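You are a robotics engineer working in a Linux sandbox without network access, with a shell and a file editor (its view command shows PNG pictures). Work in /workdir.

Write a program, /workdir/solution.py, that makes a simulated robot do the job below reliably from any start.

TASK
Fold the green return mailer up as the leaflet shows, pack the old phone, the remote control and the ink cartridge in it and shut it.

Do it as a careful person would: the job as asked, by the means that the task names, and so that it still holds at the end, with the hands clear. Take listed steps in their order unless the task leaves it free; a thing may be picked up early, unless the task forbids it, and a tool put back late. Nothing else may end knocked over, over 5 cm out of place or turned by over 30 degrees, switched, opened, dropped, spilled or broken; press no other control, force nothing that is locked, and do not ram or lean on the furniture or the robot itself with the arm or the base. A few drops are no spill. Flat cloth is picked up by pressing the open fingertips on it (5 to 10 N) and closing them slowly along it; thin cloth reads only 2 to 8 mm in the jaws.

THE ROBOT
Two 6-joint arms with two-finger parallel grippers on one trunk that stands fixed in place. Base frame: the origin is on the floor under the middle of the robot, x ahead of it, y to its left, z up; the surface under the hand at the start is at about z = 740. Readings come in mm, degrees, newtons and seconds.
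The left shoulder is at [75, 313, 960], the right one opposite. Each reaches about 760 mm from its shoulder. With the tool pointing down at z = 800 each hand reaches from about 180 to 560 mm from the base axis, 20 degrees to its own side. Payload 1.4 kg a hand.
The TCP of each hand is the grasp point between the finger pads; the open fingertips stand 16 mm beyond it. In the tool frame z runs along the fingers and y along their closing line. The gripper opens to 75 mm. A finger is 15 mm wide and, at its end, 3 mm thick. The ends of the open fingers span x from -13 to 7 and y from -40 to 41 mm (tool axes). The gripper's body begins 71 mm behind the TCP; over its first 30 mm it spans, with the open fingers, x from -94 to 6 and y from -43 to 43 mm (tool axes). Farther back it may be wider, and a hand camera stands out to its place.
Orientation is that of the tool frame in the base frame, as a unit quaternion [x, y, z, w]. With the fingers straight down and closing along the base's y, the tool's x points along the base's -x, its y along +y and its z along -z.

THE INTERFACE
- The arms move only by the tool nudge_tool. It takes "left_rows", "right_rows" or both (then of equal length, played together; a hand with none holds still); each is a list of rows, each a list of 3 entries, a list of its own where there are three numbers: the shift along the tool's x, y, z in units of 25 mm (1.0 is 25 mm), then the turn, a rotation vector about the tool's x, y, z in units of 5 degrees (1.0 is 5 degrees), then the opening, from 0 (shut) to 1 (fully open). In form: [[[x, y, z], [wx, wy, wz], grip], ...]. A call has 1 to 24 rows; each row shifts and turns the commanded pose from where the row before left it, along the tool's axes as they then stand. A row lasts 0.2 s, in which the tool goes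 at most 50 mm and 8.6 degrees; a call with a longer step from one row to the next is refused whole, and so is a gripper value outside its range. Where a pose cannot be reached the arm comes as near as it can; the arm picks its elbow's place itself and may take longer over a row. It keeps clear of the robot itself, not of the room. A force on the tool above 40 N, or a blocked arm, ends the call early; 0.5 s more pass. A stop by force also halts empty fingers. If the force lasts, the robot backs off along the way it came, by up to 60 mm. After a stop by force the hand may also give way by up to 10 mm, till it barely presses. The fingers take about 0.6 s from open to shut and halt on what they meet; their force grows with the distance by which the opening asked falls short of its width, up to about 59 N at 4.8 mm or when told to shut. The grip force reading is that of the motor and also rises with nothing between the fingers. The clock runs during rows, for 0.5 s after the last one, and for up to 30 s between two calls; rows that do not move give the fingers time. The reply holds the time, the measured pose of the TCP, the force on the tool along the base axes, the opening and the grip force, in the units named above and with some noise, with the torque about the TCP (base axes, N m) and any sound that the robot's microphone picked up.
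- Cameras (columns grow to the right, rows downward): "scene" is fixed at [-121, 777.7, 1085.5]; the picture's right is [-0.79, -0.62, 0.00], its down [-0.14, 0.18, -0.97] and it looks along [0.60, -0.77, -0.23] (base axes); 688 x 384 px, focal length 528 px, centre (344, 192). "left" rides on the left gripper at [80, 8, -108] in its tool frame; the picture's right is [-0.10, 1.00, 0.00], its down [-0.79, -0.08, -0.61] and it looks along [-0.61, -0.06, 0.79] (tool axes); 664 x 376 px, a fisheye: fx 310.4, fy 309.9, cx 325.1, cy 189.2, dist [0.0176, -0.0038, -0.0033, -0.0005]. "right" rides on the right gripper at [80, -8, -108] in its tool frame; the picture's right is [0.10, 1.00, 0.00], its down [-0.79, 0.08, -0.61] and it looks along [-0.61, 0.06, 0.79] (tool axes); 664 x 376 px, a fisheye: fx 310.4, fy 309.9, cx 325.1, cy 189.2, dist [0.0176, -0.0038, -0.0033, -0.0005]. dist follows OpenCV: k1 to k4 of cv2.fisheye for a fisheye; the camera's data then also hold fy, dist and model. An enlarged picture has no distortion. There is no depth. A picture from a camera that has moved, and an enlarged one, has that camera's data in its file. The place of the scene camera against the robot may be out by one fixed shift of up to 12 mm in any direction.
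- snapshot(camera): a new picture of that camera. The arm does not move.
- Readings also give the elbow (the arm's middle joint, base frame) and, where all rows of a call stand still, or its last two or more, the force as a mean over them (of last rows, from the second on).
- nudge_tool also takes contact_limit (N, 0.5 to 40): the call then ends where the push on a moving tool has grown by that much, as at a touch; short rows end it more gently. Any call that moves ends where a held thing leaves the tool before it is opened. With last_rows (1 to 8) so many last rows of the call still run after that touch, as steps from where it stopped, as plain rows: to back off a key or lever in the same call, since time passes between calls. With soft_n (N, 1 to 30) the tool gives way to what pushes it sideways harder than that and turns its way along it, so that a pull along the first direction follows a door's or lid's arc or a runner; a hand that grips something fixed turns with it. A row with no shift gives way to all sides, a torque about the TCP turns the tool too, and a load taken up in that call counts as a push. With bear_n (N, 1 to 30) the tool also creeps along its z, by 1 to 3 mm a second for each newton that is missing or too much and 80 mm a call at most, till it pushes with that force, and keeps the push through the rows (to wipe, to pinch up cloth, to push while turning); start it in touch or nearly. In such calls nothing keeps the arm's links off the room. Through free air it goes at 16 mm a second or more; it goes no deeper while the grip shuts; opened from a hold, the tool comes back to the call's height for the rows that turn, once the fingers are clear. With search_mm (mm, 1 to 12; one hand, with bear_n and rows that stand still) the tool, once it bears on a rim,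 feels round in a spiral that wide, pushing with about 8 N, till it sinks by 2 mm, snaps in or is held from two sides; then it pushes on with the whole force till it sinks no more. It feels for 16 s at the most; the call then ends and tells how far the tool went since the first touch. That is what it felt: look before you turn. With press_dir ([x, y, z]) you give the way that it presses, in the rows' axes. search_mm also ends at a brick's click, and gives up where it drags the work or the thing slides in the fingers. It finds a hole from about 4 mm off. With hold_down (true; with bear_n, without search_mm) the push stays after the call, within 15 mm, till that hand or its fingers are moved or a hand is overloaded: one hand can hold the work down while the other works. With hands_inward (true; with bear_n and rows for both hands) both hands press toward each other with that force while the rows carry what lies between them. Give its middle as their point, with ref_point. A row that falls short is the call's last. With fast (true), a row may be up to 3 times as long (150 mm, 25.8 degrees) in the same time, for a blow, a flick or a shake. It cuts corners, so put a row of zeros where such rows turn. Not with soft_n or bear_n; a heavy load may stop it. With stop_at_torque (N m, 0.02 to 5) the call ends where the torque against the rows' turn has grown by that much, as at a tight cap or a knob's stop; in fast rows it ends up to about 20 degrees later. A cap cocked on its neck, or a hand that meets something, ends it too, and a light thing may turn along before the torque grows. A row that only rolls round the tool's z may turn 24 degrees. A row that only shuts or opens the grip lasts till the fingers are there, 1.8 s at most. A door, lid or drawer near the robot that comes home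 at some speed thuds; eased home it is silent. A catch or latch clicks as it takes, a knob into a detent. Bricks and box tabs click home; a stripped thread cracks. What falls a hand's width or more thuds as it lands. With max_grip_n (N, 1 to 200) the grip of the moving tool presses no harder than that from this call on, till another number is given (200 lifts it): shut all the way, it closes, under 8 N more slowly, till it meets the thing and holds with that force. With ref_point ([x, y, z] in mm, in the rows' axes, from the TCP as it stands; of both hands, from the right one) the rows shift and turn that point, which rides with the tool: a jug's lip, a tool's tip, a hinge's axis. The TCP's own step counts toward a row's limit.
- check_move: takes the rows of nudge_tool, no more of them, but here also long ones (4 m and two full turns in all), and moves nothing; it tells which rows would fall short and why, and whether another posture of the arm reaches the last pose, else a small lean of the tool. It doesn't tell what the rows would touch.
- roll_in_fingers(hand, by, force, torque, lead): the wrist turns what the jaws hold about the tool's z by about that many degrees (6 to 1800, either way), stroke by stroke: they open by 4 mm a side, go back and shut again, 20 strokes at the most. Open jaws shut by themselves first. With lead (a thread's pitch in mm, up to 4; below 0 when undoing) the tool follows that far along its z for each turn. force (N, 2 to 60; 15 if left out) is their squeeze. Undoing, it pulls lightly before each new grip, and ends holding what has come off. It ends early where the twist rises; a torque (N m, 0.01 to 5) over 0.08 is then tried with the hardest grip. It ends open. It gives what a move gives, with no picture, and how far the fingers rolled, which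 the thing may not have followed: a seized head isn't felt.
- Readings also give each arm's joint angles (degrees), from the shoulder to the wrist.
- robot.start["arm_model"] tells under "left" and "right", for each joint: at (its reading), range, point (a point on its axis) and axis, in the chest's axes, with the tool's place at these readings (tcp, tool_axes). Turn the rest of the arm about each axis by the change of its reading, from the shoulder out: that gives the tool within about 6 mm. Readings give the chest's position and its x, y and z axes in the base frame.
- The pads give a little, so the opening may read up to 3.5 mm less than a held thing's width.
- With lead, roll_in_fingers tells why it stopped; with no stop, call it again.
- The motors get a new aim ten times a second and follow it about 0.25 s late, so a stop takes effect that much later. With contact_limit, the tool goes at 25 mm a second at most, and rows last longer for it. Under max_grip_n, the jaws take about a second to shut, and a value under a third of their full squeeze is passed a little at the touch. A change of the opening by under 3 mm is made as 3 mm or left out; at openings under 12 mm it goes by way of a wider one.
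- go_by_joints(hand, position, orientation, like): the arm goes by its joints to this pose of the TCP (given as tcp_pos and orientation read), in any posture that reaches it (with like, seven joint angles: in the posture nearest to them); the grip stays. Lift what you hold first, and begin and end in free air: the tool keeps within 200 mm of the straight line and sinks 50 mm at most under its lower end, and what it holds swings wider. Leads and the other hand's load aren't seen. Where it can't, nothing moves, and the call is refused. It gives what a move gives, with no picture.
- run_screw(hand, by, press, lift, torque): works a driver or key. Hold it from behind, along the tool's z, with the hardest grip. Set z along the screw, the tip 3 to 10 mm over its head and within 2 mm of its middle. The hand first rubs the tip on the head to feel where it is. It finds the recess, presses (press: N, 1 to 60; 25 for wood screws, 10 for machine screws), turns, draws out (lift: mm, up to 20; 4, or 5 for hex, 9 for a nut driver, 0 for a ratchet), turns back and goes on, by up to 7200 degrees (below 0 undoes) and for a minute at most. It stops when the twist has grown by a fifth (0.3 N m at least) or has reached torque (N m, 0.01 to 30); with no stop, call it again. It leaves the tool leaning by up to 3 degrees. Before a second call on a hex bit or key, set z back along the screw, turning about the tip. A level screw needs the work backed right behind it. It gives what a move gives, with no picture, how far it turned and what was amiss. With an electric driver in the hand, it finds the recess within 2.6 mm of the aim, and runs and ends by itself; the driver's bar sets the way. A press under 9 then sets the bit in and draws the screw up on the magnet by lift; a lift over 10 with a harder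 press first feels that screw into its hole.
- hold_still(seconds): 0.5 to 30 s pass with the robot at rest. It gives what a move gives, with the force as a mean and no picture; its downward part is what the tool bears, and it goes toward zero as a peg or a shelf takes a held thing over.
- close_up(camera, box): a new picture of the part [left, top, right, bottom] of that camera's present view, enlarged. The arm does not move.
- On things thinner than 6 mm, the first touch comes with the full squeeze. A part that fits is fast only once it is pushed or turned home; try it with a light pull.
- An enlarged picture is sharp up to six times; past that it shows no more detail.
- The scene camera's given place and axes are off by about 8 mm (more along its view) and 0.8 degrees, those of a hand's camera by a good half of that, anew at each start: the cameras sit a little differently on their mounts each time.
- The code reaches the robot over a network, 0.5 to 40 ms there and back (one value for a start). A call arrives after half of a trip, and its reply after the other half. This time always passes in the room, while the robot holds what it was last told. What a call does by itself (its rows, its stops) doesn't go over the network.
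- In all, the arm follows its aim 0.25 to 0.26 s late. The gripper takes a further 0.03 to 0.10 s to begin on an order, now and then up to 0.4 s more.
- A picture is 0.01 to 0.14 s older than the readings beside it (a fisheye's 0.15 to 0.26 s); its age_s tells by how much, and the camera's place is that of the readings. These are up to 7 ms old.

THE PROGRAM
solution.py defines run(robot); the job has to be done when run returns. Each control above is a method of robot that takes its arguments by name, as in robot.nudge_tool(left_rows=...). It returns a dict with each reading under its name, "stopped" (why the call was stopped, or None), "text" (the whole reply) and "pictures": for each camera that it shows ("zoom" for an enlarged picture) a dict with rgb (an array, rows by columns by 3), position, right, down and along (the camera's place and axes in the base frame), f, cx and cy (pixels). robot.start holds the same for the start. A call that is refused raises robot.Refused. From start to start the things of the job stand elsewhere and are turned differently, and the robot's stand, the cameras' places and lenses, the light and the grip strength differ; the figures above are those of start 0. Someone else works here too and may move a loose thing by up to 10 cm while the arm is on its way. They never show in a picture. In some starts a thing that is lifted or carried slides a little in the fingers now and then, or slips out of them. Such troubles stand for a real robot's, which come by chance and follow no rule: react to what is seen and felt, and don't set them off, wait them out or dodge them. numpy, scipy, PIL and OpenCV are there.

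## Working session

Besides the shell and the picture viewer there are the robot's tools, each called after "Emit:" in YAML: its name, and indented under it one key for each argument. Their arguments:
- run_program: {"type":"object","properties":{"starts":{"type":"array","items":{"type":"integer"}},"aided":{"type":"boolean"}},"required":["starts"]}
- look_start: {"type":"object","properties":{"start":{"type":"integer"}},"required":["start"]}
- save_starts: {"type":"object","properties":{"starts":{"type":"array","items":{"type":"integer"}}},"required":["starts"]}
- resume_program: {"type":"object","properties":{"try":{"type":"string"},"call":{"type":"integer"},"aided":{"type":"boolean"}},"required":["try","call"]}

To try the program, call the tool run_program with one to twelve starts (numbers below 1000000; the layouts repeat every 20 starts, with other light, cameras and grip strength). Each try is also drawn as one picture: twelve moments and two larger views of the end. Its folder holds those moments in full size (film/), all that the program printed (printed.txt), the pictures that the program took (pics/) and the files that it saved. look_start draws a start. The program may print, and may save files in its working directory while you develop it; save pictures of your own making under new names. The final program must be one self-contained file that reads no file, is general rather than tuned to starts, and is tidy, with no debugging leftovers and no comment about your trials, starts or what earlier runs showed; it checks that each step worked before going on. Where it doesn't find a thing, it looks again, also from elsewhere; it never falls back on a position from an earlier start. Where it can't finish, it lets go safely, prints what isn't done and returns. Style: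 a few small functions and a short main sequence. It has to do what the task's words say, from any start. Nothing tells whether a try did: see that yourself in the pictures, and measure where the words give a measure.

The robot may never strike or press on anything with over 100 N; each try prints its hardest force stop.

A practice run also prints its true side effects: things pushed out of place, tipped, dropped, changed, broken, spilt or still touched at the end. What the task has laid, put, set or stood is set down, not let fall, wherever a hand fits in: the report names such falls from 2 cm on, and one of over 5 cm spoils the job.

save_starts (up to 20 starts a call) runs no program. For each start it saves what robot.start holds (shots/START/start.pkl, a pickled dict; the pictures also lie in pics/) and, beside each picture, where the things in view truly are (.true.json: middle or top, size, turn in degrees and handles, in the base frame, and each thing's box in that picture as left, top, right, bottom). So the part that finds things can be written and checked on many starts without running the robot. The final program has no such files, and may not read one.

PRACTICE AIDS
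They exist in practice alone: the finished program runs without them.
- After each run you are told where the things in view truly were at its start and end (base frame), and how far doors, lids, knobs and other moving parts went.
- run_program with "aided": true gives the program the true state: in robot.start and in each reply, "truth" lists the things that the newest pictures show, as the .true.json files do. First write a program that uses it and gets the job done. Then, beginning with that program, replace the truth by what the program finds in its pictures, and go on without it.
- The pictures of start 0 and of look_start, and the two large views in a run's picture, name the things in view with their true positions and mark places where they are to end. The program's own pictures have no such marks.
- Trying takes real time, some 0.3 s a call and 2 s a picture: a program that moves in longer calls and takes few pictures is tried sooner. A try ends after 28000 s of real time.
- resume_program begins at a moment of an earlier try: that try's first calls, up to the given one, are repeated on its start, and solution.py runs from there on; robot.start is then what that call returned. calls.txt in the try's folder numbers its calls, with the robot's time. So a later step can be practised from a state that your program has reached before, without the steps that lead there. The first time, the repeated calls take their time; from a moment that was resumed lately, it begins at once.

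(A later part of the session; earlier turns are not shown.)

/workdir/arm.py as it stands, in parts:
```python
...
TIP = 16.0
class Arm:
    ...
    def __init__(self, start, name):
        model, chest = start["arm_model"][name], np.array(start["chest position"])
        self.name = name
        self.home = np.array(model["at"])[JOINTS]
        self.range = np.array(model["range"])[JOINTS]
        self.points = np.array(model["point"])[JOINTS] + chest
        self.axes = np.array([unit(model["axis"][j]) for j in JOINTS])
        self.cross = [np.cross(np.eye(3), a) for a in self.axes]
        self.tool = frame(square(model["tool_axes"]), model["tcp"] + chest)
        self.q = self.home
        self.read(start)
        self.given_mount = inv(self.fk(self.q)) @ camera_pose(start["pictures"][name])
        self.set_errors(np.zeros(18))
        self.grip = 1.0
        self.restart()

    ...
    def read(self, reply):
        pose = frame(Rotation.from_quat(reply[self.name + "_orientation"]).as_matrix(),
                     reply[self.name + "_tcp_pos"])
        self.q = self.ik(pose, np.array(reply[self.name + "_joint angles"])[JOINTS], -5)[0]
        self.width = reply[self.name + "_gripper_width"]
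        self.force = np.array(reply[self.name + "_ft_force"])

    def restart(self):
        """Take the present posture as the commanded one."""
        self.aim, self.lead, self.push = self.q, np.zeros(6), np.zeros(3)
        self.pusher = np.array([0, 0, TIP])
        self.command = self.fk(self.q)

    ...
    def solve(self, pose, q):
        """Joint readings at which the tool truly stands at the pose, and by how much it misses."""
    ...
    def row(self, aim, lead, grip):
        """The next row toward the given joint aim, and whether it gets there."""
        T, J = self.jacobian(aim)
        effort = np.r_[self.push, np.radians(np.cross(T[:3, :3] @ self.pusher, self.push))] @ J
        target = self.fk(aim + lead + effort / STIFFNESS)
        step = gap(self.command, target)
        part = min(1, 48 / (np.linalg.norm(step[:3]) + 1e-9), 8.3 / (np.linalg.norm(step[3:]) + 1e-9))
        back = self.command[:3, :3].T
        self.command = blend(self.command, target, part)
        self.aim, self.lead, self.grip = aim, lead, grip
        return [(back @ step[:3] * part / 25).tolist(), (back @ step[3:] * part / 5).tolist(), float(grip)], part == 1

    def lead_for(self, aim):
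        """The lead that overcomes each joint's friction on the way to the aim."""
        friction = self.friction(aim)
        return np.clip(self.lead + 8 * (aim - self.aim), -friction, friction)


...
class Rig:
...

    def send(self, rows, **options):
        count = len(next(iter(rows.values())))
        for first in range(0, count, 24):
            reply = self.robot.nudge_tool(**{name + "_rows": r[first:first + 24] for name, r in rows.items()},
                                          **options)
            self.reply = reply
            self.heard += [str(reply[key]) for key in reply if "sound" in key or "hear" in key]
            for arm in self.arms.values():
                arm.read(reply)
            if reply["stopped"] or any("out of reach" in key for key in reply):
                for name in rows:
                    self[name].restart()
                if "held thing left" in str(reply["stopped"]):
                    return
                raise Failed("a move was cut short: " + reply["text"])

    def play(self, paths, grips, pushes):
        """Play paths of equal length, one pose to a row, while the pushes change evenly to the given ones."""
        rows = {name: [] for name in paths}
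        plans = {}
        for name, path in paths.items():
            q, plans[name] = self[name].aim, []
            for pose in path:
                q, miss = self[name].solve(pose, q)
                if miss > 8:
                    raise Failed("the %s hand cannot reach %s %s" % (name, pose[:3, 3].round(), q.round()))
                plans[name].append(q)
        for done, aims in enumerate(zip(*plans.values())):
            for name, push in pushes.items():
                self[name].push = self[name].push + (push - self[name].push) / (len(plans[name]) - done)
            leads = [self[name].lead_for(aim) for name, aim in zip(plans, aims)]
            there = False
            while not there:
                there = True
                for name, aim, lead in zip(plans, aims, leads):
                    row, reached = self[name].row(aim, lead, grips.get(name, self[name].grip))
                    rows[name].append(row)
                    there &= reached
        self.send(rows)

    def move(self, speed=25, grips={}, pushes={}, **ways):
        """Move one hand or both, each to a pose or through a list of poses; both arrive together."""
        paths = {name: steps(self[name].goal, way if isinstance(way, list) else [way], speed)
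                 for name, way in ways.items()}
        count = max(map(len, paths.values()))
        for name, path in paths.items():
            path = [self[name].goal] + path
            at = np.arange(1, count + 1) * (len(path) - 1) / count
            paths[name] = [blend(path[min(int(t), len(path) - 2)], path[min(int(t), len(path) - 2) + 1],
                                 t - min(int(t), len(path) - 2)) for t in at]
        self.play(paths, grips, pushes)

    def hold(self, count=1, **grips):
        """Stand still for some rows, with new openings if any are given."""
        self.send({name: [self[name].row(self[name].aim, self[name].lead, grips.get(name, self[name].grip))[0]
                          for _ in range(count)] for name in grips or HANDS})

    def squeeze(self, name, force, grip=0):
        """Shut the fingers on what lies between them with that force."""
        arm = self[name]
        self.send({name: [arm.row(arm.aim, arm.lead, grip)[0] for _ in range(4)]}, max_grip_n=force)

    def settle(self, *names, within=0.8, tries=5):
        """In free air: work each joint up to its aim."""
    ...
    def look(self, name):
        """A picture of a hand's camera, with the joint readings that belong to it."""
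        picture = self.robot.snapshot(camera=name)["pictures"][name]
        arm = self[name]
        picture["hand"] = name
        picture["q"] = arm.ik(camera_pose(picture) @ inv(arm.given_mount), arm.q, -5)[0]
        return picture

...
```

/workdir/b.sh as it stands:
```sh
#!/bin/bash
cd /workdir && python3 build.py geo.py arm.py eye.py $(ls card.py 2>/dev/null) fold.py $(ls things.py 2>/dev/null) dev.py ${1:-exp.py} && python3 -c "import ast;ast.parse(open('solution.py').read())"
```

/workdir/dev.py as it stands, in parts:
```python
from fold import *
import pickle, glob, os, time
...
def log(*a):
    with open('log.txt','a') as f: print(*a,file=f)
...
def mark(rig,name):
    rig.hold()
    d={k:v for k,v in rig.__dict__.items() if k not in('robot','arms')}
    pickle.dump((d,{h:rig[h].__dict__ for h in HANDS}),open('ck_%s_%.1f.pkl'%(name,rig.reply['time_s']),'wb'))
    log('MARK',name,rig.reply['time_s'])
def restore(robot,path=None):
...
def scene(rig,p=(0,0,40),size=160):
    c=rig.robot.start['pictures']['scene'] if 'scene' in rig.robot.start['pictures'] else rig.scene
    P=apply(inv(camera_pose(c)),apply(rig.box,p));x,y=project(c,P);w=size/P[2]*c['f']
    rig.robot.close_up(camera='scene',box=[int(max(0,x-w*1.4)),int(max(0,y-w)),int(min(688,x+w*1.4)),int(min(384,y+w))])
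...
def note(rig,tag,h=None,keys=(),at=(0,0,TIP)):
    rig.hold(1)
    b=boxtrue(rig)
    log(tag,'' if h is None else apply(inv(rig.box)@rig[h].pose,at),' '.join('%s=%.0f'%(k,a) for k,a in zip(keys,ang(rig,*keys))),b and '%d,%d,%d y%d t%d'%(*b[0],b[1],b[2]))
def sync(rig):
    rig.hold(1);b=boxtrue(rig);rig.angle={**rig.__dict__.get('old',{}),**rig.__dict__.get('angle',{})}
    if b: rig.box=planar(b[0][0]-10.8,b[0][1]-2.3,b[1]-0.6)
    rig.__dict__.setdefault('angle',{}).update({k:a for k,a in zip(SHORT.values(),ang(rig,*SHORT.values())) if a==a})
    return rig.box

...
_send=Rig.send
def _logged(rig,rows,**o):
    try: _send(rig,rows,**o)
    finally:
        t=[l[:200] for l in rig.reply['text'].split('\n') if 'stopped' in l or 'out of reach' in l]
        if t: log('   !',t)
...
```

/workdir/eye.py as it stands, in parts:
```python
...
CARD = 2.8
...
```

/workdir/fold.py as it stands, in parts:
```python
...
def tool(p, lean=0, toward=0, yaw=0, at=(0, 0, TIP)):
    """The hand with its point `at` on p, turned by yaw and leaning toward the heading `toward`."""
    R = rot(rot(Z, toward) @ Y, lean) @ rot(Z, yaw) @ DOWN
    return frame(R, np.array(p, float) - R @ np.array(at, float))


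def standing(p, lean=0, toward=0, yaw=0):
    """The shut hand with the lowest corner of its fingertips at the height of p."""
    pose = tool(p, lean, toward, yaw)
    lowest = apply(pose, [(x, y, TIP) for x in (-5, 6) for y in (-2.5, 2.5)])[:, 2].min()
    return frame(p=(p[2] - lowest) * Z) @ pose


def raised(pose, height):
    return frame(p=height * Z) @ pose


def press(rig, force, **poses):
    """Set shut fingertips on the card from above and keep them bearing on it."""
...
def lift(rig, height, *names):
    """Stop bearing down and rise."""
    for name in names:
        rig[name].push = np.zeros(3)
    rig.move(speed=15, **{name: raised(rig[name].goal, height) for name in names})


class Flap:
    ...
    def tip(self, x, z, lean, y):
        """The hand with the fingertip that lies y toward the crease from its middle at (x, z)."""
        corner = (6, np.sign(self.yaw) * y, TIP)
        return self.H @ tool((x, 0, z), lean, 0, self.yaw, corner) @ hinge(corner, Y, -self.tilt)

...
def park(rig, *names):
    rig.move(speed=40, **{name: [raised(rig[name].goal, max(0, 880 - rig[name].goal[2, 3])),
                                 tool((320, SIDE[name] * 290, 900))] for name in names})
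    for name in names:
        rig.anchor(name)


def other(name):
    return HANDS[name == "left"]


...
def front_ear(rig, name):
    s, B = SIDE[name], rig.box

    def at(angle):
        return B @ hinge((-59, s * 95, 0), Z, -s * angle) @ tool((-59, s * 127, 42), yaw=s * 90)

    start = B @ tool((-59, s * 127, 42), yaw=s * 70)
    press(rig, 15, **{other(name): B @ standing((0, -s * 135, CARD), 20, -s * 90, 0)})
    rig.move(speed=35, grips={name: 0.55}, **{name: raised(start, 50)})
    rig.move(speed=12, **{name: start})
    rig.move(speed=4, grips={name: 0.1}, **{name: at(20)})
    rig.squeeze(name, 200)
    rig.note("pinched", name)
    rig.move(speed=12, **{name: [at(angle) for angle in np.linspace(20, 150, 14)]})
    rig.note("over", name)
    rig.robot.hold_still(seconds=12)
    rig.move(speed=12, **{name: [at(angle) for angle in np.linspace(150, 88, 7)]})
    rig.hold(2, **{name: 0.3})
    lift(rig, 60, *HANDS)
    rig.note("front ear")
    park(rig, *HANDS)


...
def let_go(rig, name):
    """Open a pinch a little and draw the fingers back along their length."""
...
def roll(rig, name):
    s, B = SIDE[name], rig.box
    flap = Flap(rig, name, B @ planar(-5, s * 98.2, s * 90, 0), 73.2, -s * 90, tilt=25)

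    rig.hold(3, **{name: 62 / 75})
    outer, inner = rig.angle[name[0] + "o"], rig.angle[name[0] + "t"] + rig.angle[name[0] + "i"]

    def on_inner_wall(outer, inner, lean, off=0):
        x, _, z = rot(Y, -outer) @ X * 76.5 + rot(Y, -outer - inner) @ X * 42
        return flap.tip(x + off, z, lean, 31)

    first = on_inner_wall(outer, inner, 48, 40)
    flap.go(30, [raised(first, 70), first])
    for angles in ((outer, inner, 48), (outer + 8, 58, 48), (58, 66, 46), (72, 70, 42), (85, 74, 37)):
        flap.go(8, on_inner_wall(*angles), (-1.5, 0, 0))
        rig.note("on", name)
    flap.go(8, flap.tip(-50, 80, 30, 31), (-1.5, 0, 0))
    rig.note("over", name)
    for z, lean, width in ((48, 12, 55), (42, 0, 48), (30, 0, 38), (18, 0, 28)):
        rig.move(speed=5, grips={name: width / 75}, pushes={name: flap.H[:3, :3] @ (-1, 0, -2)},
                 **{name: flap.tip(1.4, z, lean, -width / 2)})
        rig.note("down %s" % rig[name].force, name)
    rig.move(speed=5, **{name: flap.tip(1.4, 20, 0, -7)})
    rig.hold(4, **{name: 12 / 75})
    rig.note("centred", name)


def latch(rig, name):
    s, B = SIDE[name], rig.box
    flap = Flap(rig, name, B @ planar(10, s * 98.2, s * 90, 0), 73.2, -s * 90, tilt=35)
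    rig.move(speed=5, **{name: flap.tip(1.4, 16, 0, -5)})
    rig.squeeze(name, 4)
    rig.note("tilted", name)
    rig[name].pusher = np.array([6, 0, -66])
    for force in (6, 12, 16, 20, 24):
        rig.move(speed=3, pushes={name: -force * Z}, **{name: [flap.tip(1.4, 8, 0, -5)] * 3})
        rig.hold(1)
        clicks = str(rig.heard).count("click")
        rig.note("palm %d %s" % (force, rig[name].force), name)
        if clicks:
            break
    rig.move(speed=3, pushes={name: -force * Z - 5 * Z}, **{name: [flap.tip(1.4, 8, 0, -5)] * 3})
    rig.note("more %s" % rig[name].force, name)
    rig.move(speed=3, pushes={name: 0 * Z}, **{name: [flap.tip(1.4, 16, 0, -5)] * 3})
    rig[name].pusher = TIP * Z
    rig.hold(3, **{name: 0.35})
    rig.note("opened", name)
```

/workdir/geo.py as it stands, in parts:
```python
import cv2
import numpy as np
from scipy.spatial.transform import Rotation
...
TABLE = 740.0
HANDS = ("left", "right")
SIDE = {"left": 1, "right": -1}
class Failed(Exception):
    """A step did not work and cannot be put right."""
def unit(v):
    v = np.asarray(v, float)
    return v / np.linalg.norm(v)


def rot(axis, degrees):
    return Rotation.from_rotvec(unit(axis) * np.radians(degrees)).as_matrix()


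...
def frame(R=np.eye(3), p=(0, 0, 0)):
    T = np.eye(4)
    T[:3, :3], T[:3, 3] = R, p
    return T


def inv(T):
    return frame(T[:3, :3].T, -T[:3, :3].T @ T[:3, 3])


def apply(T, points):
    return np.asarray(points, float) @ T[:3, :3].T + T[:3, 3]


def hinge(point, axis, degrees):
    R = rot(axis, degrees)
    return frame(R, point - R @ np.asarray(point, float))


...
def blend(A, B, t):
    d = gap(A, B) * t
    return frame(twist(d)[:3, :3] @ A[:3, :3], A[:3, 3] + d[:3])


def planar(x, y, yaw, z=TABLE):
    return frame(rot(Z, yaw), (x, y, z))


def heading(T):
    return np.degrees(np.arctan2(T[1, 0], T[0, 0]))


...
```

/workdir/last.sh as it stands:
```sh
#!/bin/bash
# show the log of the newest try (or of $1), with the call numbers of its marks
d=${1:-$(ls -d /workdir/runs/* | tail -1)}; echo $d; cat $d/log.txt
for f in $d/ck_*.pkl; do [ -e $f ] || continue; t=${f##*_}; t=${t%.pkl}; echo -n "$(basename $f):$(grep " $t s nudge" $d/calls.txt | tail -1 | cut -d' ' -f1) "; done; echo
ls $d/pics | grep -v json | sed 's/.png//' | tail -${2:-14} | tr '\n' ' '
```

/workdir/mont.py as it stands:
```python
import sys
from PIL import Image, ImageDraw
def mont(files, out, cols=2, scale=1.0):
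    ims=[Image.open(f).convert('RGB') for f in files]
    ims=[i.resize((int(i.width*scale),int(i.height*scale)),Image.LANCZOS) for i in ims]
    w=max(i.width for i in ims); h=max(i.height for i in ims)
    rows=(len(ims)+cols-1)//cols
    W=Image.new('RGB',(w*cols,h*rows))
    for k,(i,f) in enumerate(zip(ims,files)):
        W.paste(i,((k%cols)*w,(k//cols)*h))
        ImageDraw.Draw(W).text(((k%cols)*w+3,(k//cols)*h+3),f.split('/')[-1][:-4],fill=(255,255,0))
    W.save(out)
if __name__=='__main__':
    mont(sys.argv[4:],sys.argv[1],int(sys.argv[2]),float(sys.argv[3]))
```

```bash
cd /workdir
python3 - <<E
s=open('arm.py').read()
a=s.index('    def send(self');b=s.index('    def move(self')
s=s[:a]+'''    def send(self, rows, **options):
        """Send rows, each with the pose that it commands; if a slip of the grip ends them, tell at which."""
        for first in range(0, len(next(iter(rows.values()))), 24):
            self.reply = reply = self.robot.nudge_tool(
                **{name + "_rows": [row for row, _ in r[first:first + 24]] for name, r in rows.items()}, **options)
            self.heard += [str(reply[key]) for key in reply if "sound" in key or "hear" in key]
            for arm in self.arms.values():
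                arm.read(reply)
            short = [str(reply[key]) for key in reply if "out of reach" in key]
            if reply["stopped"] or short:
                at = re.search(r"row (\d+)", str(short or reply["text"]))
                at = first + (int(at[1]) - 1 if at else 0)
                for name, r in rows.items():
                    if reply["stopped"]:
                        self[name].restart()
                    else:
                        self[name].aim, self[name].command = self[name].q, blend(r[max(at - 1, 0)][1], r[at][1], 0.5)
                if "held thing left" not in str(reply["stopped"]):
                    raise Failed("a move was cut short: %s" % (reply["stopped"] or short[0]))
                return at

    def play(self, paths, grips, pushes):
        """Play paths of equal length, one pose to a row, while the pushes change evenly to the given ones."""
        plans, rows, stages = {name: [] for name in paths}, {name: [] for name in paths}, []
        pushes = {name: pushes.get(name, self[name].push) for name in paths}
        for name, path in paths.items():
            q = self[name].aim
            for pose in path:
                q, miss = self[name].solve(pose, q)
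                if miss > 8:
                    raise Failed("the %s hand cannot reach %s" % (name, pose[:3, 3].round()))
                plans[name].append(q)
        for done, aims in enumerate(zip(*plans.values())):
            for name, push in pushes.items():
                self[name].push = self[name].push + (push - self[name].push) / (len(plans[name]) - done)
            leads = [self[name].lead_for(aim) for name, aim in zip(plans, aims)]
            while not stages or stages[-1] < done or not all(self[name].arrived for name in plans):
                stages.append(done)
                for name, aim, lead in zip(plans, aims, leads):
                    rows[name].append(self[name].row(aim, lead, grips.get(name, self[name].grip)))
        at = self.send(rows)
        if at is not None:
            self.play({name: path[stages[at]:] for name, path in paths.items()}, grips, pushes)

'''+s[b:]
s=s.replace('''"""The next row toward the given joint aim, and whether it gets there."""''','''"""The next row toward the given joint aim, and the pose that it commands."""''')
s=s.replace('''        self.aim, self.lead, self.grip = aim, lead, grip
        return [(back @ step[:3] * part / 25).tolist(), (back @ step[3:] * part / 5).tolist(), float(grip)], part == 1
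''','''        self.aim, self.lead, self.grip, self.arrived = aim, lead, grip, part == 1
        row = [(back @ step[:3] * part / 25).tolist(), (back @ step[3:] * part / 5).tolist(), float(grip)]
        return row, self.command
''')
s=s.replace("self[name].grip))[0]\n","self[name].grip))\n").replace("grip)[0] for _ in range","grip) for _ in range")
s=s.replace('''        self.pusher = np.array([0, 0, TIP])
        self.command''','''        self.command''').replace("        self.grip = 1.0\n","        self.grip, self.pusher = 1.0, TIP * Z\n")
open('arm.py','w').write(s)
s=open('geo.py').read()
s=s.replace("import cv2\n","import re\n\nimport cv2\n")
open('geo.py','w').write(s)
s=open('dev.py').read()
s=s.replace("    try: _send(rig,rows,**o)","    try: return _send(rig,rows,**o)").replace("l[:200] for l","l[:60] for l")
open('dev.py','w').write(s)
s=open('fold.py').read()
a=s.index('    for force in (6, 12, 16, 20, 24)');b=s.index('    rig.move(speed=3, pushes={name: 0 * Z}, **{name: [flap.tip(1.4, 16')
s=s[:a]+'''    rig.heard = []
    for force in (8, 16, 20, 24, 27):
        rig.move(speed=3, pushes={name: B[:3, :3] @ (0.1, 0, -1) * force}, **{name: [flap.tip(1.4, 8, 0, -5)] * 3})
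        rig.hold(1)
        clicks = str(rig.heard).count("click")
        rig.note("palm %d %s" % (force, rig[name].force), name)
        if clicks:
            break
'''+s[b:]
import re
s=s.replace('''        rig.note("on", name)\n''','').replace('''    rig.note("over", name)\n    for z''','    for z').replace('''        rig.note("down %s" % rig[name].force, name)\n''','')
open('fold.py','w').write(s)
E
cat > exp.py <<E
def trial(robot):
    rig=restore(robot)
    sync(rig);latch(rig,'right')
    let_go(rig,'right');let_go(rig,'left');rig.note('free');mark(rig,'tray')
    for h in HANDS: rig.look(h)
    log([(t['name'],t.get('size'),t.get('yaw')) for t in rig.reply['truth'] if 'mailer' not in t['name']])
E
./b.sh
```

```text
<stdin>:13: SyntaxWarning: invalid escape sequence '\d'
```

Emit:
resume_program:
  try: "055_start5"
  call: 451
  aided: true

```text
start 5: the program ran to its end; ended at 685 s after 30 calls; force stops 0; side effects: none; picture: runs/056_start5/film.png
truly, at the start (base frame, mm): green return mailer middle [303.0, 58.0, 741.0], turned -92.0 degrees; old phone middle [527.0, -242.0, 748.0], turned -64.0 degrees; green return mailer inside top [307.0, 57.0, 743.0], turned -92.0 degrees; remote control middle [517.0, 308.0, 748.0], turned -3.0 degrees; ink cartridge middle [599.0, 212.0, 748.0], turned -90.0 degrees; green return mailer right wall top middle [297.0, -117.0, 741.0], turned to 0.0 degrees (shut 90.0, open 0.0); green return mailer right outer wall middle [298.0, -77.0, 741.0], turned to -0.0 degrees (shut 90.0, open 0.0); green return mailer right inner wall middle [295.0, -156.0, 741.0], turned to 0.0 degrees (shut 90.0, open 0.0); green return mailer right back ear middle [390.0, -66.0, 741.0], turned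 to 0.0 degrees (shut 90.0, open 0.0); green return mailer right front ear middle [207.0, -59.0, 741.0], turned to -0.0 degrees (shut 90.0, open 0.0); green return mailer right lid wing middle [483.0, -63.0, 741.0], turned to 0.0 degrees (shut 90.0, open 0.0); green return mailer back wall middle [397.0, 54.0, 741.0], turned to -0.0 degrees (shut 90.0, open 0.0); green return mailer front wall middle [211.0, 61.0, 741.0], turned to -0.0 degrees (shut 90.0, open 0.0); green return mailer lid middle [488.0, 51.0, 741.0], turned to -0.0 degrees (shut 90.0, open 0.0); green return mailer left inner wall middle [311.0, 271.0, 741.0], turned to 0.0 degrees (shut 90.0, open 0.0); green return mailer left back ear middle [399.0, 174.0, 741.0], turned to 0.0 degrees (shut 90.0, open 0.0)
truly, at the end (base frame, mm): green return mailer middle [370.0, 18.0, 741.0], turned -92.0 degrees; old phone middle [527.0, -242.0, 748.0], turned -64.0 degrees; green return mailer inside top [374.0, 17.0, 743.0], turned -92.0 degrees; remote control middle [517.0, 308.0, 748.0], turned -3.0 degrees; ink cartridge middle [599.0, 212.0, 748.0], turned -90.0 degrees; green return mailer left lid wing middle [433.0, 130.0, 869.0], turned to 0.2 degrees (shut 90.0, open 0.0); green return mailer left wall top middle [374.0, 113.0, 815.0], turned to 79.3 degrees (shut 90.0, open 0.0); green return mailer right lid wing middle [424.0, -99.0, 869.0], turned to 0.3 degrees (shut 90.0, open 0.0); green return mailer left outer wall middle [374.0, 116.0, 778.0], turned to 89.7 degrees (shut 90.0, open 0.0); green return mailer left inner wall middle [373.0, 109.0, 780.0], turned to 100.1 degrees (shut 90.0, open 0.0); green return mailer right wall top middle [367.0, -77.0, 815.0], turned to 79.5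 degrees (shut 90.0, open 0.0); green return mailer left back ear middle [405.0, 112.0, 777.0], turned to 89.5 degrees (shut 90.0, open 0.0); green return mailer right outer wall middle [367.0, -81.0, 778.0], turned to 89.7 degrees (shut 90.0, open 0.0); green return mailer right inner wall middle [367.0, -74.0, 780.0], turned to 99.8 degrees (shut 90.0, open 0.0); green return mailer right back ear middle [399.0, -79.0, 777.0], turned to 89.5 degrees (shut 90.0, open 0.0); green return mailer tuck flap middle [430.0, 16.0, 957.0], turned to -0.0 degrees (shut 90.0, open 0.0)
truly, parts that move: green return mailer right wall top turns from 90 (shut) to 0 (open) degrees: 0 at the start, 0 to 79.5 on the way, 79.5 at the end; green return mailer right outer wall turns from 90 (shut) to 0 (open) degrees: -0 at the start, -0 to 90.4 on the way, 89.7 at the end; green return mailer right inner wall turns from 90 (shut) to 0 (open) degrees: 0 at the start, 0 to 137.5 on the way, 99.8 at the end; green return mailer right back ear turns from 90 (shut) to 0 (open) degrees: 0 at the start, 0 to 90.1 on the way, 89.5 at the end; green return mailer right front ear turns from 90 (shut) to 0 (open) degrees: -0 at the start, -0 to 90.1 on the way, 89.5 at the end; green return mailer right lid wing turns from 90 (shut) to 0 (open) degrees: 0 at the start, 0 to 0.3 on the way, 0.3 at the end; green return mailer back wall turns from 90 (shut) to 0 (open) degrees: -0 at the start, -0 to 89.1 on the way, 89.1 at the end; green return mailer front wall turns from 90 (shut) to 0 (open) degrees: -0 at the start, -0 to 89.1 on the way, 89.1 at the end
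```

```bash
cd /workdir && ./last.sh; d=$(ls -d runs/* | tail -1); python3 mont.py v/a.png 2 0.8 $d/pics/*left.png $d/pics/*right.png
```

```text
/workdir/runs/056_start5
restored /workdir/runs/055_start5/ck_rolled_653.6.pkl 0.6000000000000085
tilted R[  9 -95  19] off[-6 -1 -0] w9 ri=120 [366,21,742 y-2 t0]
palm 8 [-3.5 -0.1 18.3] R[ 10 -96  16] off[-5 -1  4] w9 ri=118 [367,21,742 y-2 t0]
palm 16 [-4.5  0.5 25. ] R[ 10 -96  13] off[-5 -1  2] w9 ri=105
palm 20 [-3.6  0.5 27.7] R[  9 -97  12] off[-6 -2  1] w9 B=89 ri=100 click, click
opened R[ 14 -95  20] off[-1 -0  1] w26 [367,20,742 y-2 t0]
free li=100 [370,18,741 y-2 t0]
MARK tray 684.9
[('old phone', [44.0, 102.0, 16.0], -64.0), ('remote control', [38.0, 110.0, 16.0], -3.0), ('ink cartridge', [48.0, 77.0, 16.0], -90.0)]
ck_tray_684.9.pkl:479 
540_left 541_right 
```

View /workdir/v/a.png

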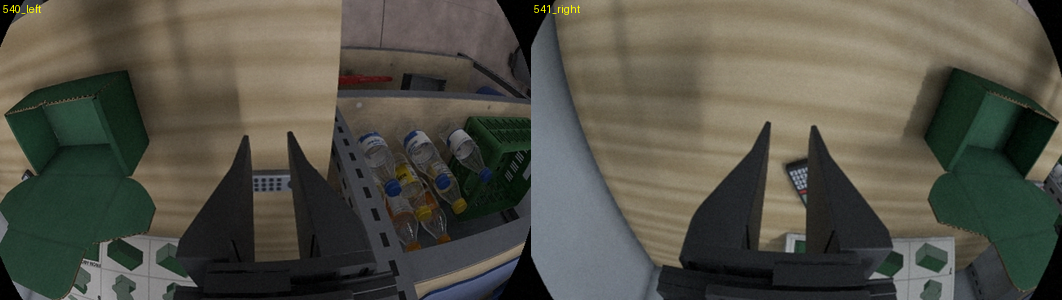

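```bash
cd /workdir
cat > things.py <<'E'
from fold import *
# ------------------------------------------------------------------ packing

THICK = 16.0


def tow(rig, name, spot, goal):
    """Draw a thing over the table by a fingertip on its top."""
    arm = rig[name]
    out = np.degrees(np.arctan2(*(spot[:2, 3] - arm.points[0, :2])[::-1]))
    for lean in range(10, 51, 5):
        start = standing(spot[:3, 3] + THICK * Z, lean, out + 180, out)
        if arm.solve(raised(start, 40), arm.aim)[1] < 0.5:
            break
    press(rig, 4, **{name: start})
    rig.note("on it %d" % lean, name)
    rig.move(speed=10, pushes={name: -4 * Z + 2 * unit(goal - spot[:3, 3])},
             **{name: standing(goal + (THICK - 0.5) * Z, 10, out + 180, out)})
    rig.note("towed", name)
    lift(rig, 60, name)


def pick(rig, name, spot, width):
    arm = rig[name]
    out = np.degrees(np.arctan2(*(spot[:2, 3] - arm.points[0, :2])[::-1]))
    yaw = out + (heading(spot) - out + 90) % 180 - 90
    grasp = tool(spot[:3, 3] + 3 * Z, yaw=yaw)
    rig.move(speed=35, grips={name: 1}, **{name: raised(grasp, 40)})
    rig.settle(name, within=2, tries=2)
    rig.move(speed=8, **{name: grasp})
    rig.squeeze(name, 30)
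    rig.move(speed=10, **{name: raised(grasp, 25)})
    rig.note("picked", name)
    return abs(arm.width - width) < 6


def lay_in(rig, name, width, level, v):
    s, B, arm = SIDE[name], rig.box, rig[name]
    lean = 17 - 2 * level

    def at(u, v, z):
        return B @ tool((u, v, z), lean, 180, -s * 90)

    z = CARD + THICK * level + 3 + width / 2 * np.sin(np.radians(lean))
    rig.move(speed=25, **{name: [at(0, s * 230, 35), at(0, s * 200, 105), at(8, v, 105)]})
    rig.settle(name, within=2, tries=2)
    rig.move(speed=8, **{name: at(16, v, z + 10)})
    rig.settle(name, within=1.5, tries=2)
    rig.move(speed=3, **{name: at(16, v, z - 1)})
    rig.note("down", name)
    rig.hold(3, **{name: (width + 9) / 75})
    rig.move(speed=12, **{name: [at(16, v, z + 20), at(4, v, 110)]})
    rig.move(speed=30, **{name: at(0, s * 200, 130)})
    park(rig, name)
E
cat >> dev.py <<'E'
def thing(rig,key):
    rig.hold(1)
    for t in rig.reply['truth']:
        if key in t['name']:
            log('   ',key,t['centre'],t['yaw']+90,t.get('tilt'),apply(inv(rig.box),np.array(t['centre'])-(10.8,2.3,0)).round())
            return planar(t['centre'][0]-10.8,t['centre'][1]-2.3,t['yaw']+90)
E
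sed -i 's/^from fold import \*/from things import */' dev.py; cat build.py
cat > exp.py <<E
def trial(robot):
    rig=restore(robot);sync(rig);rig.look('right');rig.look('left')
    p=thing(rig,'phone');pick(rig,'right',p,44);lay_in(rig,'right',44,0,-14);rig.look('right');thing(rig,'phone');rig.note('');sync(rig)
    p=thing(rig,'remote');tow(rig,'left',p,np.array([400,290,TABLE]));rig.look('left');p=thing(rig,'remote')
    pick(rig,'left',p,38);lay_in(rig,'left',38,1,-7);rig.look('left');thing(rig,'remote');rig.note('');sync(rig)
    p=thing(rig,'cart');tow(rig,'left',p,np.array([420,290,TABLE]));rig.look('left');p=thing(rig,'cart')
    pick(rig,'left',p,48);lay_in(rig,'left',48,2,-7);rig.move(left=tool((330,120,930)));rig.look('left');rig.note('');sync(rig)
    for k in ('phone','remote','cart'): thing(rig,k)
    park(rig,'left');mark(rig,'packed')
E
./b.sh
```

```text
import sys,re
out=''
for f in sys.argv[1:]:
    out+=re.sub(r'^from (geo|arm|eye|dev|card|job|things|fold) import \*\n','',open(f).read(),flags=re.M)+'\n'
open('solution.py','w').write(out)
```

Emit:
resume_program:
  try: "056_start5"
  call: 479
  aided: true

```text
start 5: the program ran to its end; ended at 752 s after 51 calls; force stops 0; side effects: old remote is still touched; picture: runs/057_start5/film.png
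truly, at the start (base frame, mm): green return mailer middle [303.0, 58.0, 741.0], turned -92.0 degrees; old phone middle [527.0, -242.0, 748.0], turned -64.0 degrees; green return mailer inside top [307.0, 57.0, 743.0], turned -92.0 degrees; remote control middle [517.0, 308.0, 748.0], turned -3.0 degrees; ink cartridge middle [599.0, 212.0, 748.0], turned -90.0 degrees; green return mailer right wall top middle [297.0, -117.0, 741.0], turned to 0.0 degrees (shut 90.0, open 0.0); green return mailer right outer wall middle [298.0, -77.0, 741.0], turned to -0.0 degrees (shut 90.0, open 0.0); green return mailer right inner wall middle [295.0, -156.0, 741.0], turned to 0.0 degrees (shut 90.0, open 0.0); green return mailer right back ear middle [390.0, -66.0, 741.0], turned to 0.0 degrees (shut 90.0, open 0.0); green return mailer right front ear middle [207.0, -59.0, 741.0], turned to -0.0 degrees (shut 90.0, open 0.0); green return mailer right lid wing middle [483.0, -63.0, 741.0], turned to 0.0 degrees (shut 90.0, open 0.0); green return mailer back wall middle [397.0, 54.0, 741.0], turned to -0.0 degrees (shut 90.0, open 0.0); green return mailer front wall middle [211.0, 61.0, 741.0], turned to -0.0 degrees (shut 90.0, open 0.0); green return mailer lid middle [488.0, 51.0, 741.0], turned to -0.0 degrees (shut 90.0, open 0.0); green return mailer left inner wall middle [311.0, 271.0, 741.0], turned to 0.0 degrees (shut 90.0, open 0.0); green return mailer left back ear middle [399.0, 174.0, 741.0], turned to 0.0 degrees (shut 90.0, open 0.0)
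truly, at the end (base frame, mm): green return mailer middle [278.0, 149.0, 741.0], turned -135.0 degrees; old phone middle [380.0, 1.0, 748.0], turned -2.0 degrees; green return mailer inside top [281.0, 146.0, 743.0], turned -135.0 degrees; remote control middle [397.0, 291.0, 771.0], turned -2.0 degrees; ink cartridge middle [599.0, 212.0, 748.0], turned -90.0 degrees; green return mailer left outer wall middle [348.0, 218.0, 778.0], turned to 89.7 degrees (shut 90.0, open 0.0); green return mailer left front ear middle [323.0, 238.0, 777.0], turned to 89.5 degrees (shut 90.0, open 0.0); green return mailer left inner wall middle [343.0, 213.0, 780.0], turned to 100.2 degrees (shut 90.0, open 0.0); green return mailer left wall top middle [345.0, 216.0, 815.0], turned to 79.1 degrees (shut 90.0, open 0.0); green return mailer left lid wing middle [398.0, 190.0, 869.0], turned to 0.1 degrees (shut 90.0, open 0.0); green return mailer front wall middle [238.0, 189.0, 778.0], turned to 89.4 degrees (shut 90.0, open 0.0); green return mailer back wall middle [318.0, 109.0, 778.0], turned to 90.4 degrees (shut 90.0, open 0.0); green return mailer lid middle [317.0, 109.0, 869.0], turned to 0.2 degrees (shut 90.0, open 0.0); green return mailer tuck flap middle [317.0, 110.0, 957.0], turned to -0.0 degrees (shut 90.0, open 0.0); green return mailer right inner wall middle [213.0, 84.0, 780.0], turned to 100.0 degrees (shut 90.0, open 0.0); green return mailer right wall top middle [211.0, 81.0, 815.0], turned to 79.4 degrees (shut 90.0, open 0.0)
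truly, parts that move: green return mailer right wall top turns from 90 (shut) to 0 (open) degrees: 0 at the start, 0 to 80.7 on the way, 79.4 at the end; green return mailer right outer wall turns from 90 (shut) to 0 (open) degrees: -0 at the start, -0 to 90.4 on the way, 89.7 at the end; green return mailer right inner wall turns from 90 (shut) to 0 (open) degrees: 0 at the start, 0 to 122.3 on the way, 100 at the end; green return mailer right back ear turns from 90 (shut) to 0 (open) degrees: 0 at the start, 0 to 89.5 on the way, 89.5 at the end; green return mailer right front ear turns from 90 (shut) to 0 (open) degrees: -0 at the start, -0 to 90 on the way, 89.5 at the end; green return mailer right lid wing turns from 90 (shut) to 0 (open) degrees: 0 at the start, 0 to 1.3 on the way, 1.3 at the end; green return mailer back wall turns from 90 (shut) to 0 (open) degrees: -0 at the start, -0 to 90.4 on the way, 90.4 at the end; green return mailer front wall turns from 90 (shut) to 0 (open) degrees: -0 at the start, -0 to 89.4 on the way, 89.4 at the end
```

```bash
cd /workdir && ./last.sh
```

```text
/workdir/runs/057_start5
restored /workdir/runs/056_start5/ck_tray_684.9.pkl 0.0999999999999659
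    phone [527.0, -242.0, 748.0] 26.0 0 [ 169. -253.    8.]
picked R[ 168 -252   21] off[-0  0 -7] w44 rt=80
down R[ 13 -15  10] off[-3 -1 -1] w44 B=90 [281,147,741 y-41 t0]
    phone [380.0, 1.0, 748.0] 88.0 0 [ 11. -17.   8.]
 F=89 [275,149,741 y-43 t0]
    remote [517.0, 308.0, 748.0] 87.0 0 [ 66. 282.   8.]
on it 10 L[ 63 281  14] off[-3 -1 -3] w0
towed L[ -9 189  15] off[-8 -8 -1] w0
    remote [402.0, 291.0, 748.0] 87.0 0 [ -6. 190.   8.]
picked L[ -8 189  26] off[-2 -2 -2] w37 [278,149,741 y-45 t0]
FAILED ['the left hand cannot reach [400. 297. 786.]'] [('lay_in', 'rig.move(speed=25, **{name: [at(0, s * 230, 35), a'), ('move', 'self.play(paths, grips, pushes)')]

542_right 543_left 568_right 586_left 
```

```bash
cd /workdir && python3 - <<'E'
s=open('things.py').read()
s=s.replace("standing(goal + (THICK - 0.5) * Z, 10, out + 180, out)","standing(goal + (THICK - 0.5) * Z)")
s=s.replace("[at(0, s * 230, 35), at(0, s * 200, 105), at(8, v, 105)]","[at(-15, s * 235, 40), at(-10, s * 190, 105), at(8, v, 105)]")
s=s.replace("at(0, s * 200, 130)","at(-10, s * 200, 130)")
open('things.py','w').write(s)
E
cat > exp.py <<E
def trial(robot):
    rig=restore(robot);sync(rig);rig.look('right');rig.look('left')
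    for level,(k,h,w) in enumerate((('phone','right',44),('remote','left',38),('cart','left',48))):
        p=thing(rig,k);tow(rig,h,p,np.array([320,rig.box[1,3]+SIDE[h]*245,TABLE]));rig.look(h);p=thing(rig,k)
        pick(rig,h,p,w);lay_in(rig,h,w,level,-7 if level else -14);rig.look(h);thing(rig,k);rig.note('');sync(rig)
    rig.move(left=tool((330,120,930)));rig.look('left');rig.note('');sync(rig)
    for k in ('phone','remote','cart'): thing(rig,k)
    park(rig,'left');mark(rig,'packed')
E
./b.sh
```

```text
(no output)
```

Emit:
resume_program:
  try: "056_start5"
  call: 479
  aided: true

```text
start 5: the program ran to its end; ended at 864 s after 135 calls; force stops 0; side effects: none; picture: runs/058_start5/film.png
truly, at the start (base frame, mm): green return mailer middle [303.0, 58.0, 741.0], turned -92.0 degrees; old phone middle [527.0, -242.0, 748.0], turned -64.0 degrees; green return mailer inside top [307.0, 57.0, 743.0], turned -92.0 degrees; remote control middle [517.0, 308.0, 748.0], turned -3.0 degrees; ink cartridge middle [599.0, 212.0, 748.0], turned -90.0 degrees; green return mailer right wall top middle [297.0, -117.0, 741.0], turned to 0.0 degrees (shut 90.0, open 0.0); green return mailer right outer wall middle [298.0, -77.0, 741.0], turned to -0.0 degrees (shut 90.0, open 0.0); green return mailer right inner wall middle [295.0, -156.0, 741.0], turned to 0.0 degrees (shut 90.0, open 0.0); green return mailer right back ear middle [390.0, -66.0, 741.0], turned to 0.0 degrees (shut 90.0, open 0.0); green return mailer right front ear middle [207.0, -59.0, 741.0], turned to -0.0 degrees (shut 90.0, open 0.0); green return mailer right lid wing middle [483.0, -63.0, 741.0], turned to 0.0 degrees (shut 90.0, open 0.0); green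 return mailer back wall middle [397.0, 54.0, 741.0], turned to -0.0 degrees (shut 90.0, open 0.0); green return mailer front wall middle [211.0, 61.0, 741.0], turned to -0.0 degrees (shut 90.0, open 0.0); green return mailer lid middle [488.0, 51.0, 741.0], turned to -0.0 degrees (shut 90.0, open 0.0); green return mailer left inner wall middle [311.0, 271.0, 741.0], turned to 0.0 degrees (shut 90.0, open 0.0); green return mailer left back ear middle [399.0, 174.0, 741.0], turned to 0.0 degrees (shut 90.0, open 0.0)
truly, at the end (base frame, mm): green return mailer middle [368.0, 18.0, 741.0], turned -91.0 degrees; old phone middle [382.0, 2.0, 751.0], turned -2.0 degrees; green return mailer inside top [372.0, 18.0, 743.0], turned -91.0 degrees; remote control middle [379.0, 12.0, 767.0], turned -1.0 degrees; ink cartridge middle [379.0, 9.0, 783.0], turned 178.0 degrees; green return mailer left lid wing middle [429.0, 131.0, 869.0], turned to 0.2 degrees (shut 90.0, open 0.0); green return mailer left wall top middle [370.0, 113.0, 815.0], turned to 79.1 degrees (shut 90.0, open 0.0); green return mailer right lid wing middle [424.0, -97.0, 869.0], turned to 0.3 degrees (shut 90.0, open 0.0); green return mailer left front ear middle [338.0, 114.0, 777.0], turned to 89.5 degrees (shut 90.0, open 0.0); green return mailer left outer wall middle [370.0, 117.0, 778.0], turned to 89.7 degrees (shut 90.0, open 0.0); green return mailer left inner wall middle [370.0, 109.0, 780.0], turned to 100.2 degrees (shut 90.0, open 0.0); green return mailer right wall top middle [366.0, -77.0, 815.0], turned to 79.4 degrees (shut 90.0, open 0.0); green return mailer left back ear middle [402.0, 113.0, 777.0], turned to 89.5 degrees (shut 90.0, open 0.0); green return mailer right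 outer wall middle [366.0, -80.0, 778.0], turned to 89.7 degrees (shut 90.0, open 0.0); green return mailer right inner wall middle [366.0, -73.0, 780.0], turned to 100.0 degrees (shut 90.0, open 0.0); green return mailer lid middle [426.0, 17.0, 869.0], turned to -0.5 degrees (shut 90.0, open 0.0)
truly, parts that move: green return mailer right wall top turns from 90 (shut) to 0 (open) degrees: 0 at the start, 0 to 79.5 on the way, 79.4 at the end; green return mailer right outer wall turns from 90 (shut) to 0 (open) degrees: -0 at the start, -0 to 89.7 on the way, 89.7 at the end; green return mailer right inner wall turns from 90 (shut) to 0 (open) degrees: 0 at the start, 0 to 100 on the way, 100 at the end; green return mailer right back ear turns from 90 (shut) to 0 (open) degrees: 0 at the start, 0 to 89.5 on the way, 89.5 at the end; green return mailer right front ear turns from 90 (shut) to 0 (open) degrees: -0 at the start, -0 to 89.5 on the way, 89.5 at the end; green return mailer right lid wing turns from 90 (shut) to 0 (open) degrees: 0 at the start, 0 to 0.3 on the way, 0.3 at the end; green return mailer back wall turns from 90 (shut) to 0 (open) degrees: -0 at the start, -0 to 89.4 on the way, 89.4 at the end; green return mailer front wall turns from 90 (shut) to 0 (open) degrees: -0 at the start, -0 to 89.2 on the way, 89.2 at the end
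```

```bash
cd /workdir && ./last.sh
```

```text
/workdir/runs/058_start5
restored /workdir/runs/056_start5/ck_tray_684.9.pkl 0.0999999999999659
    phone [527.0, -242.0, 748.0] 26.0 0 [ 169. -253.    8.]
on it 10 R[ 167 -253   15] off[-1 -0 -1] w0 rt=80
towed R[ -35 -248   16] off[-6 -1  0] w0
    phone [326.0, -233.0, 748.0] 19.0 0 [ -33. -253.    8.]
picked R[ -33 -252   26] off[ 0  1 -2] w44
down R[ 14 -16  11] off[-2 -2  0] w44
    phone [382.0, 2.0, 751.0] 88.0 0 [ 13. -15.  11.]
 [368,18,741 y-1 t0]
    remote [517.0, 308.0, 748.0] 87.0 0 [141. 294.   8.]
on it 10 L[138 295  14] off[-3  1 -2] w0
towed L[-56 244  16] off[-12   1   0] w0
    remote [321.0, 264.0, 748.0] 86.0 0 [-54. 245.   8.]
picked L[-53 244  26] off[ 1 -0 -2] w37
down L[15 -4 27] off[-1  2  1] w37
    remote [379.0, 12.0, 767.0] 88.0 0 [11. -6. 27.]

    cart [599.0, 212.0, 748.0] 0.0 0 [225. 200.   8.]
on it 15 L[224 202  14] off[-1  1 -3] w1
towed L[-56 245  16] off[-12   1   0] w1
    cart [320.0, 261.0, 748.0] 9.0 0 [-55. 242.   8.]
picked L[-57 242  26] off[-2 -0 -2] w47
down L[14 -6 43] off[-2  1  0] w47
    cart [379.0, 9.0, 783.0] 268.0 0 [11. -9. 43.]


    phone [382.0, 2.0, 751.0] 88.0 0 [ 14. -16.  11.]
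    remote [379.0, 12.0, 767.0] 89.0 0 [11. -6. 27.]
    cart [379.0, 9.0, 783.0] 268.0 0 [11. -9. 43.]
MARK packed 863.9
ck_packed_863.9.pkl:614 
543_right 544_left 558_right 582_right 599_left 624_left 643_left 667_left 672_left 
```

```bash
cd /workdir
cat > lid.py <<'E'
from things import *
# ---------------------------------------------------------------------- lid

LID_HINGE = np.array([57.4, 0, 74.5])
LID = 109.4


def forward(angle):
    """The direction that has turned from upright toward the front by that angle."""
    return rot(Y, -angle) @ Z


def crease_tuck(rig, name):
    """One hand holds the lid upright by its edge while the other bends the tuck over."""
    s, B, holder = SIDE[name], rig.box, other(name)
    grasp = B @ tool(LID_HINGE + (0.5, -s * 76, 78), 70, -s * 90, s * 90)

    def behind(angle, radius=45):
        return B @ tool(LID_HINGE + (1, s * 25, LID) + radius * forward(angle) - 4 * forward(angle + 90),
                        45, s * 90, -s * 90)

    rig.move(speed=35, grips={holder: 0.5, name: 0}, **{
        holder: grasp @ frame(p=-100 * Z), name: [frame(p=B[:3, 1] * s * 170) @ behind(-25, 70), behind(-25, 52)]})
    rig.settle(*HANDS, within=2, tries=2)
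    rig.move(speed=12, **{holder: grasp})
    rig.squeeze(holder, 200)
    rig.move(pushes={holder: -3 * Z}, **{holder: [grasp] * 3})
    rig.note("held", *HANDS)
    for angles in ((-10, 10, 30), (50, 70, 90), (105, 120)):
        push = B[:3, :3] @ forward(angles[-1] + 90) * (0.4 + angles[-1] / 50)
        rig.move(speed=8, pushes={name: push}, **{name: [behind(a) for a in angles]})
        rig.note("tuck", *HANDS)
    rig.move(speed=15, pushes={name: 0 * Z}, **{name: [behind(90), behind(60), behind(35, 65)]})
    rig.move(speed=35, **{name: frame(p=B[:3, 1] * s * 200) @ rig[name].goal})
    let_go(rig, holder)
    park(rig, name)
    rig.note("tuck creased")


def crease_wings(rig, top=145):
    """From both sides at once: the front finger folds the wing against the back finger, behind the lid."""
    B = rig.box

    def opening(angle):
        return 45 * np.sin(np.radians(max(angle, 90))) + 4.5

    def at(angle, out=0):
        x, y, _ = rot(Z, angle) @ (np.interp(angle, (45, 90), (6, 0)), 45, 0) + (0, 87.4 + out, 0)
        return {name: B @ tool(LID_HINGE + (x, s * y, 62), 70, s * 90, -s * 90, (0, -s * opening(angle) / 2, TIP))
                for name, s in SIDE.items()}

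    def go(speed, angle, out=0, push=0):
        rig.move(speed=speed, grips=dict.fromkeys(HANDS, opening(angle) / 75),
                 pushes={name: -s * push * B[:3, 1] for name, s in SIDE.items()}, **at(angle, out))

    go(35, -15, 60)
    rig.settle(*HANDS, within=2, tries=2)
    go(15, -15)
    for angle in (10, 35, 55, 75, 95, 115, 130, top):
        go(8, angle, push=np.clip(angle / 80, 0, 1.2))
        rig.note("wing %d" % angle, *HANDS)
    rig.robot.hold_still(seconds=12)
    for angle in (125, 105, 80):
        go(10, angle)
    go(25, 80, 90)
    park(rig, *HANDS)
    rig.note("wings")


def shut(rig, name, lid, tuck):
    """Astride the tuck's crease: bend the tuck in past the front wall, then press the lid down."""
    s, B, arm = SIDE[name], rig.box, rig[name]

    def astride(lid, tuck, width, lean, finger):
        apex = LID_HINGE + (0, s * 10, 0) + LID * forward(lid)
        if finger < 0:
            p = apex + 44 * forward(lid + tuck) - 1.4 * forward(lid + tuck + 90)
        else:
            p = apex - 44 * forward(lid) - 1.4 * forward(lid + 90)
        corner = (6, finger * s * width / 2, TIP)
        return B @ tool(p, lean, 180, -s * 90, corner) @ hinge(corner, Y, -20)

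    def go(lid, tuck, width, lean, finger, down):
        rig.move(speed=6, grips={name: width / 75}, pushes={name: -down * Z},
                 **{name: astride(lid, tuck, width, lean, finger)})
        rig.note("shut %d %d" % (lid, tuck), name)

    first = astride(lid, tuck, 75, 0, -1)
    rig.move(speed=35, grips={name: 1}, **{name: [frame(p=B[:3, 1] * s * 180) @ raised(first, 45), raised(first, 45)]})
    rig.settle(name, within=2, tries=2)
    go(lid, tuck, 75, 0, -1, 0)
    go(max(lid, 25), max(tuck, 72), 75, 0, -1, 0.5)
    for lid, tuck in ((43, 84), (48, 96), (50, 108), (51, 120), (57, 120), (63, 114)):
        go(lid, tuck, 88 * np.cos(np.radians(tuck / 2)) + 2, lid + tuck / 2 - 90, -1, 1.2)
    for lid, width, lean in ((66, 75, 10), (78, 75, 5), (91, 75, 0)):
        go(lid, 90, width, lean, 1, 3)
    rig.robot.hold_still(seconds=30)
    lift(rig, 60, name)
    rig.note("shut")
    park(rig, name)
E
sed -i 's/^from things import \*/from lid import */' dev.py; sed -i 's/things|fold/things|fold|lid/' build.py; sed -i 's/ dev.py / lid.py dev.py /' b.sh
cat > exp.py <<E
def trial(robot):
    rig=restore(robot);sync(rig)
    crease_tuck(rig,'right');mark(rig,'tuck');sync(rig);scene(rig,(0,0,100))
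    crease_wings(rig);mark(rig,'wings');rig.look('left');rig.look('right');sync(rig);rig.note('');scene(rig,(0,0,100))
    shut(rig,'right',rig.angle.get('Lid',0),rig.angle['Tuck']);mark(rig,'shut');scene(rig,(0,0,50))
E
./b.sh
```

```text
(no output)
```

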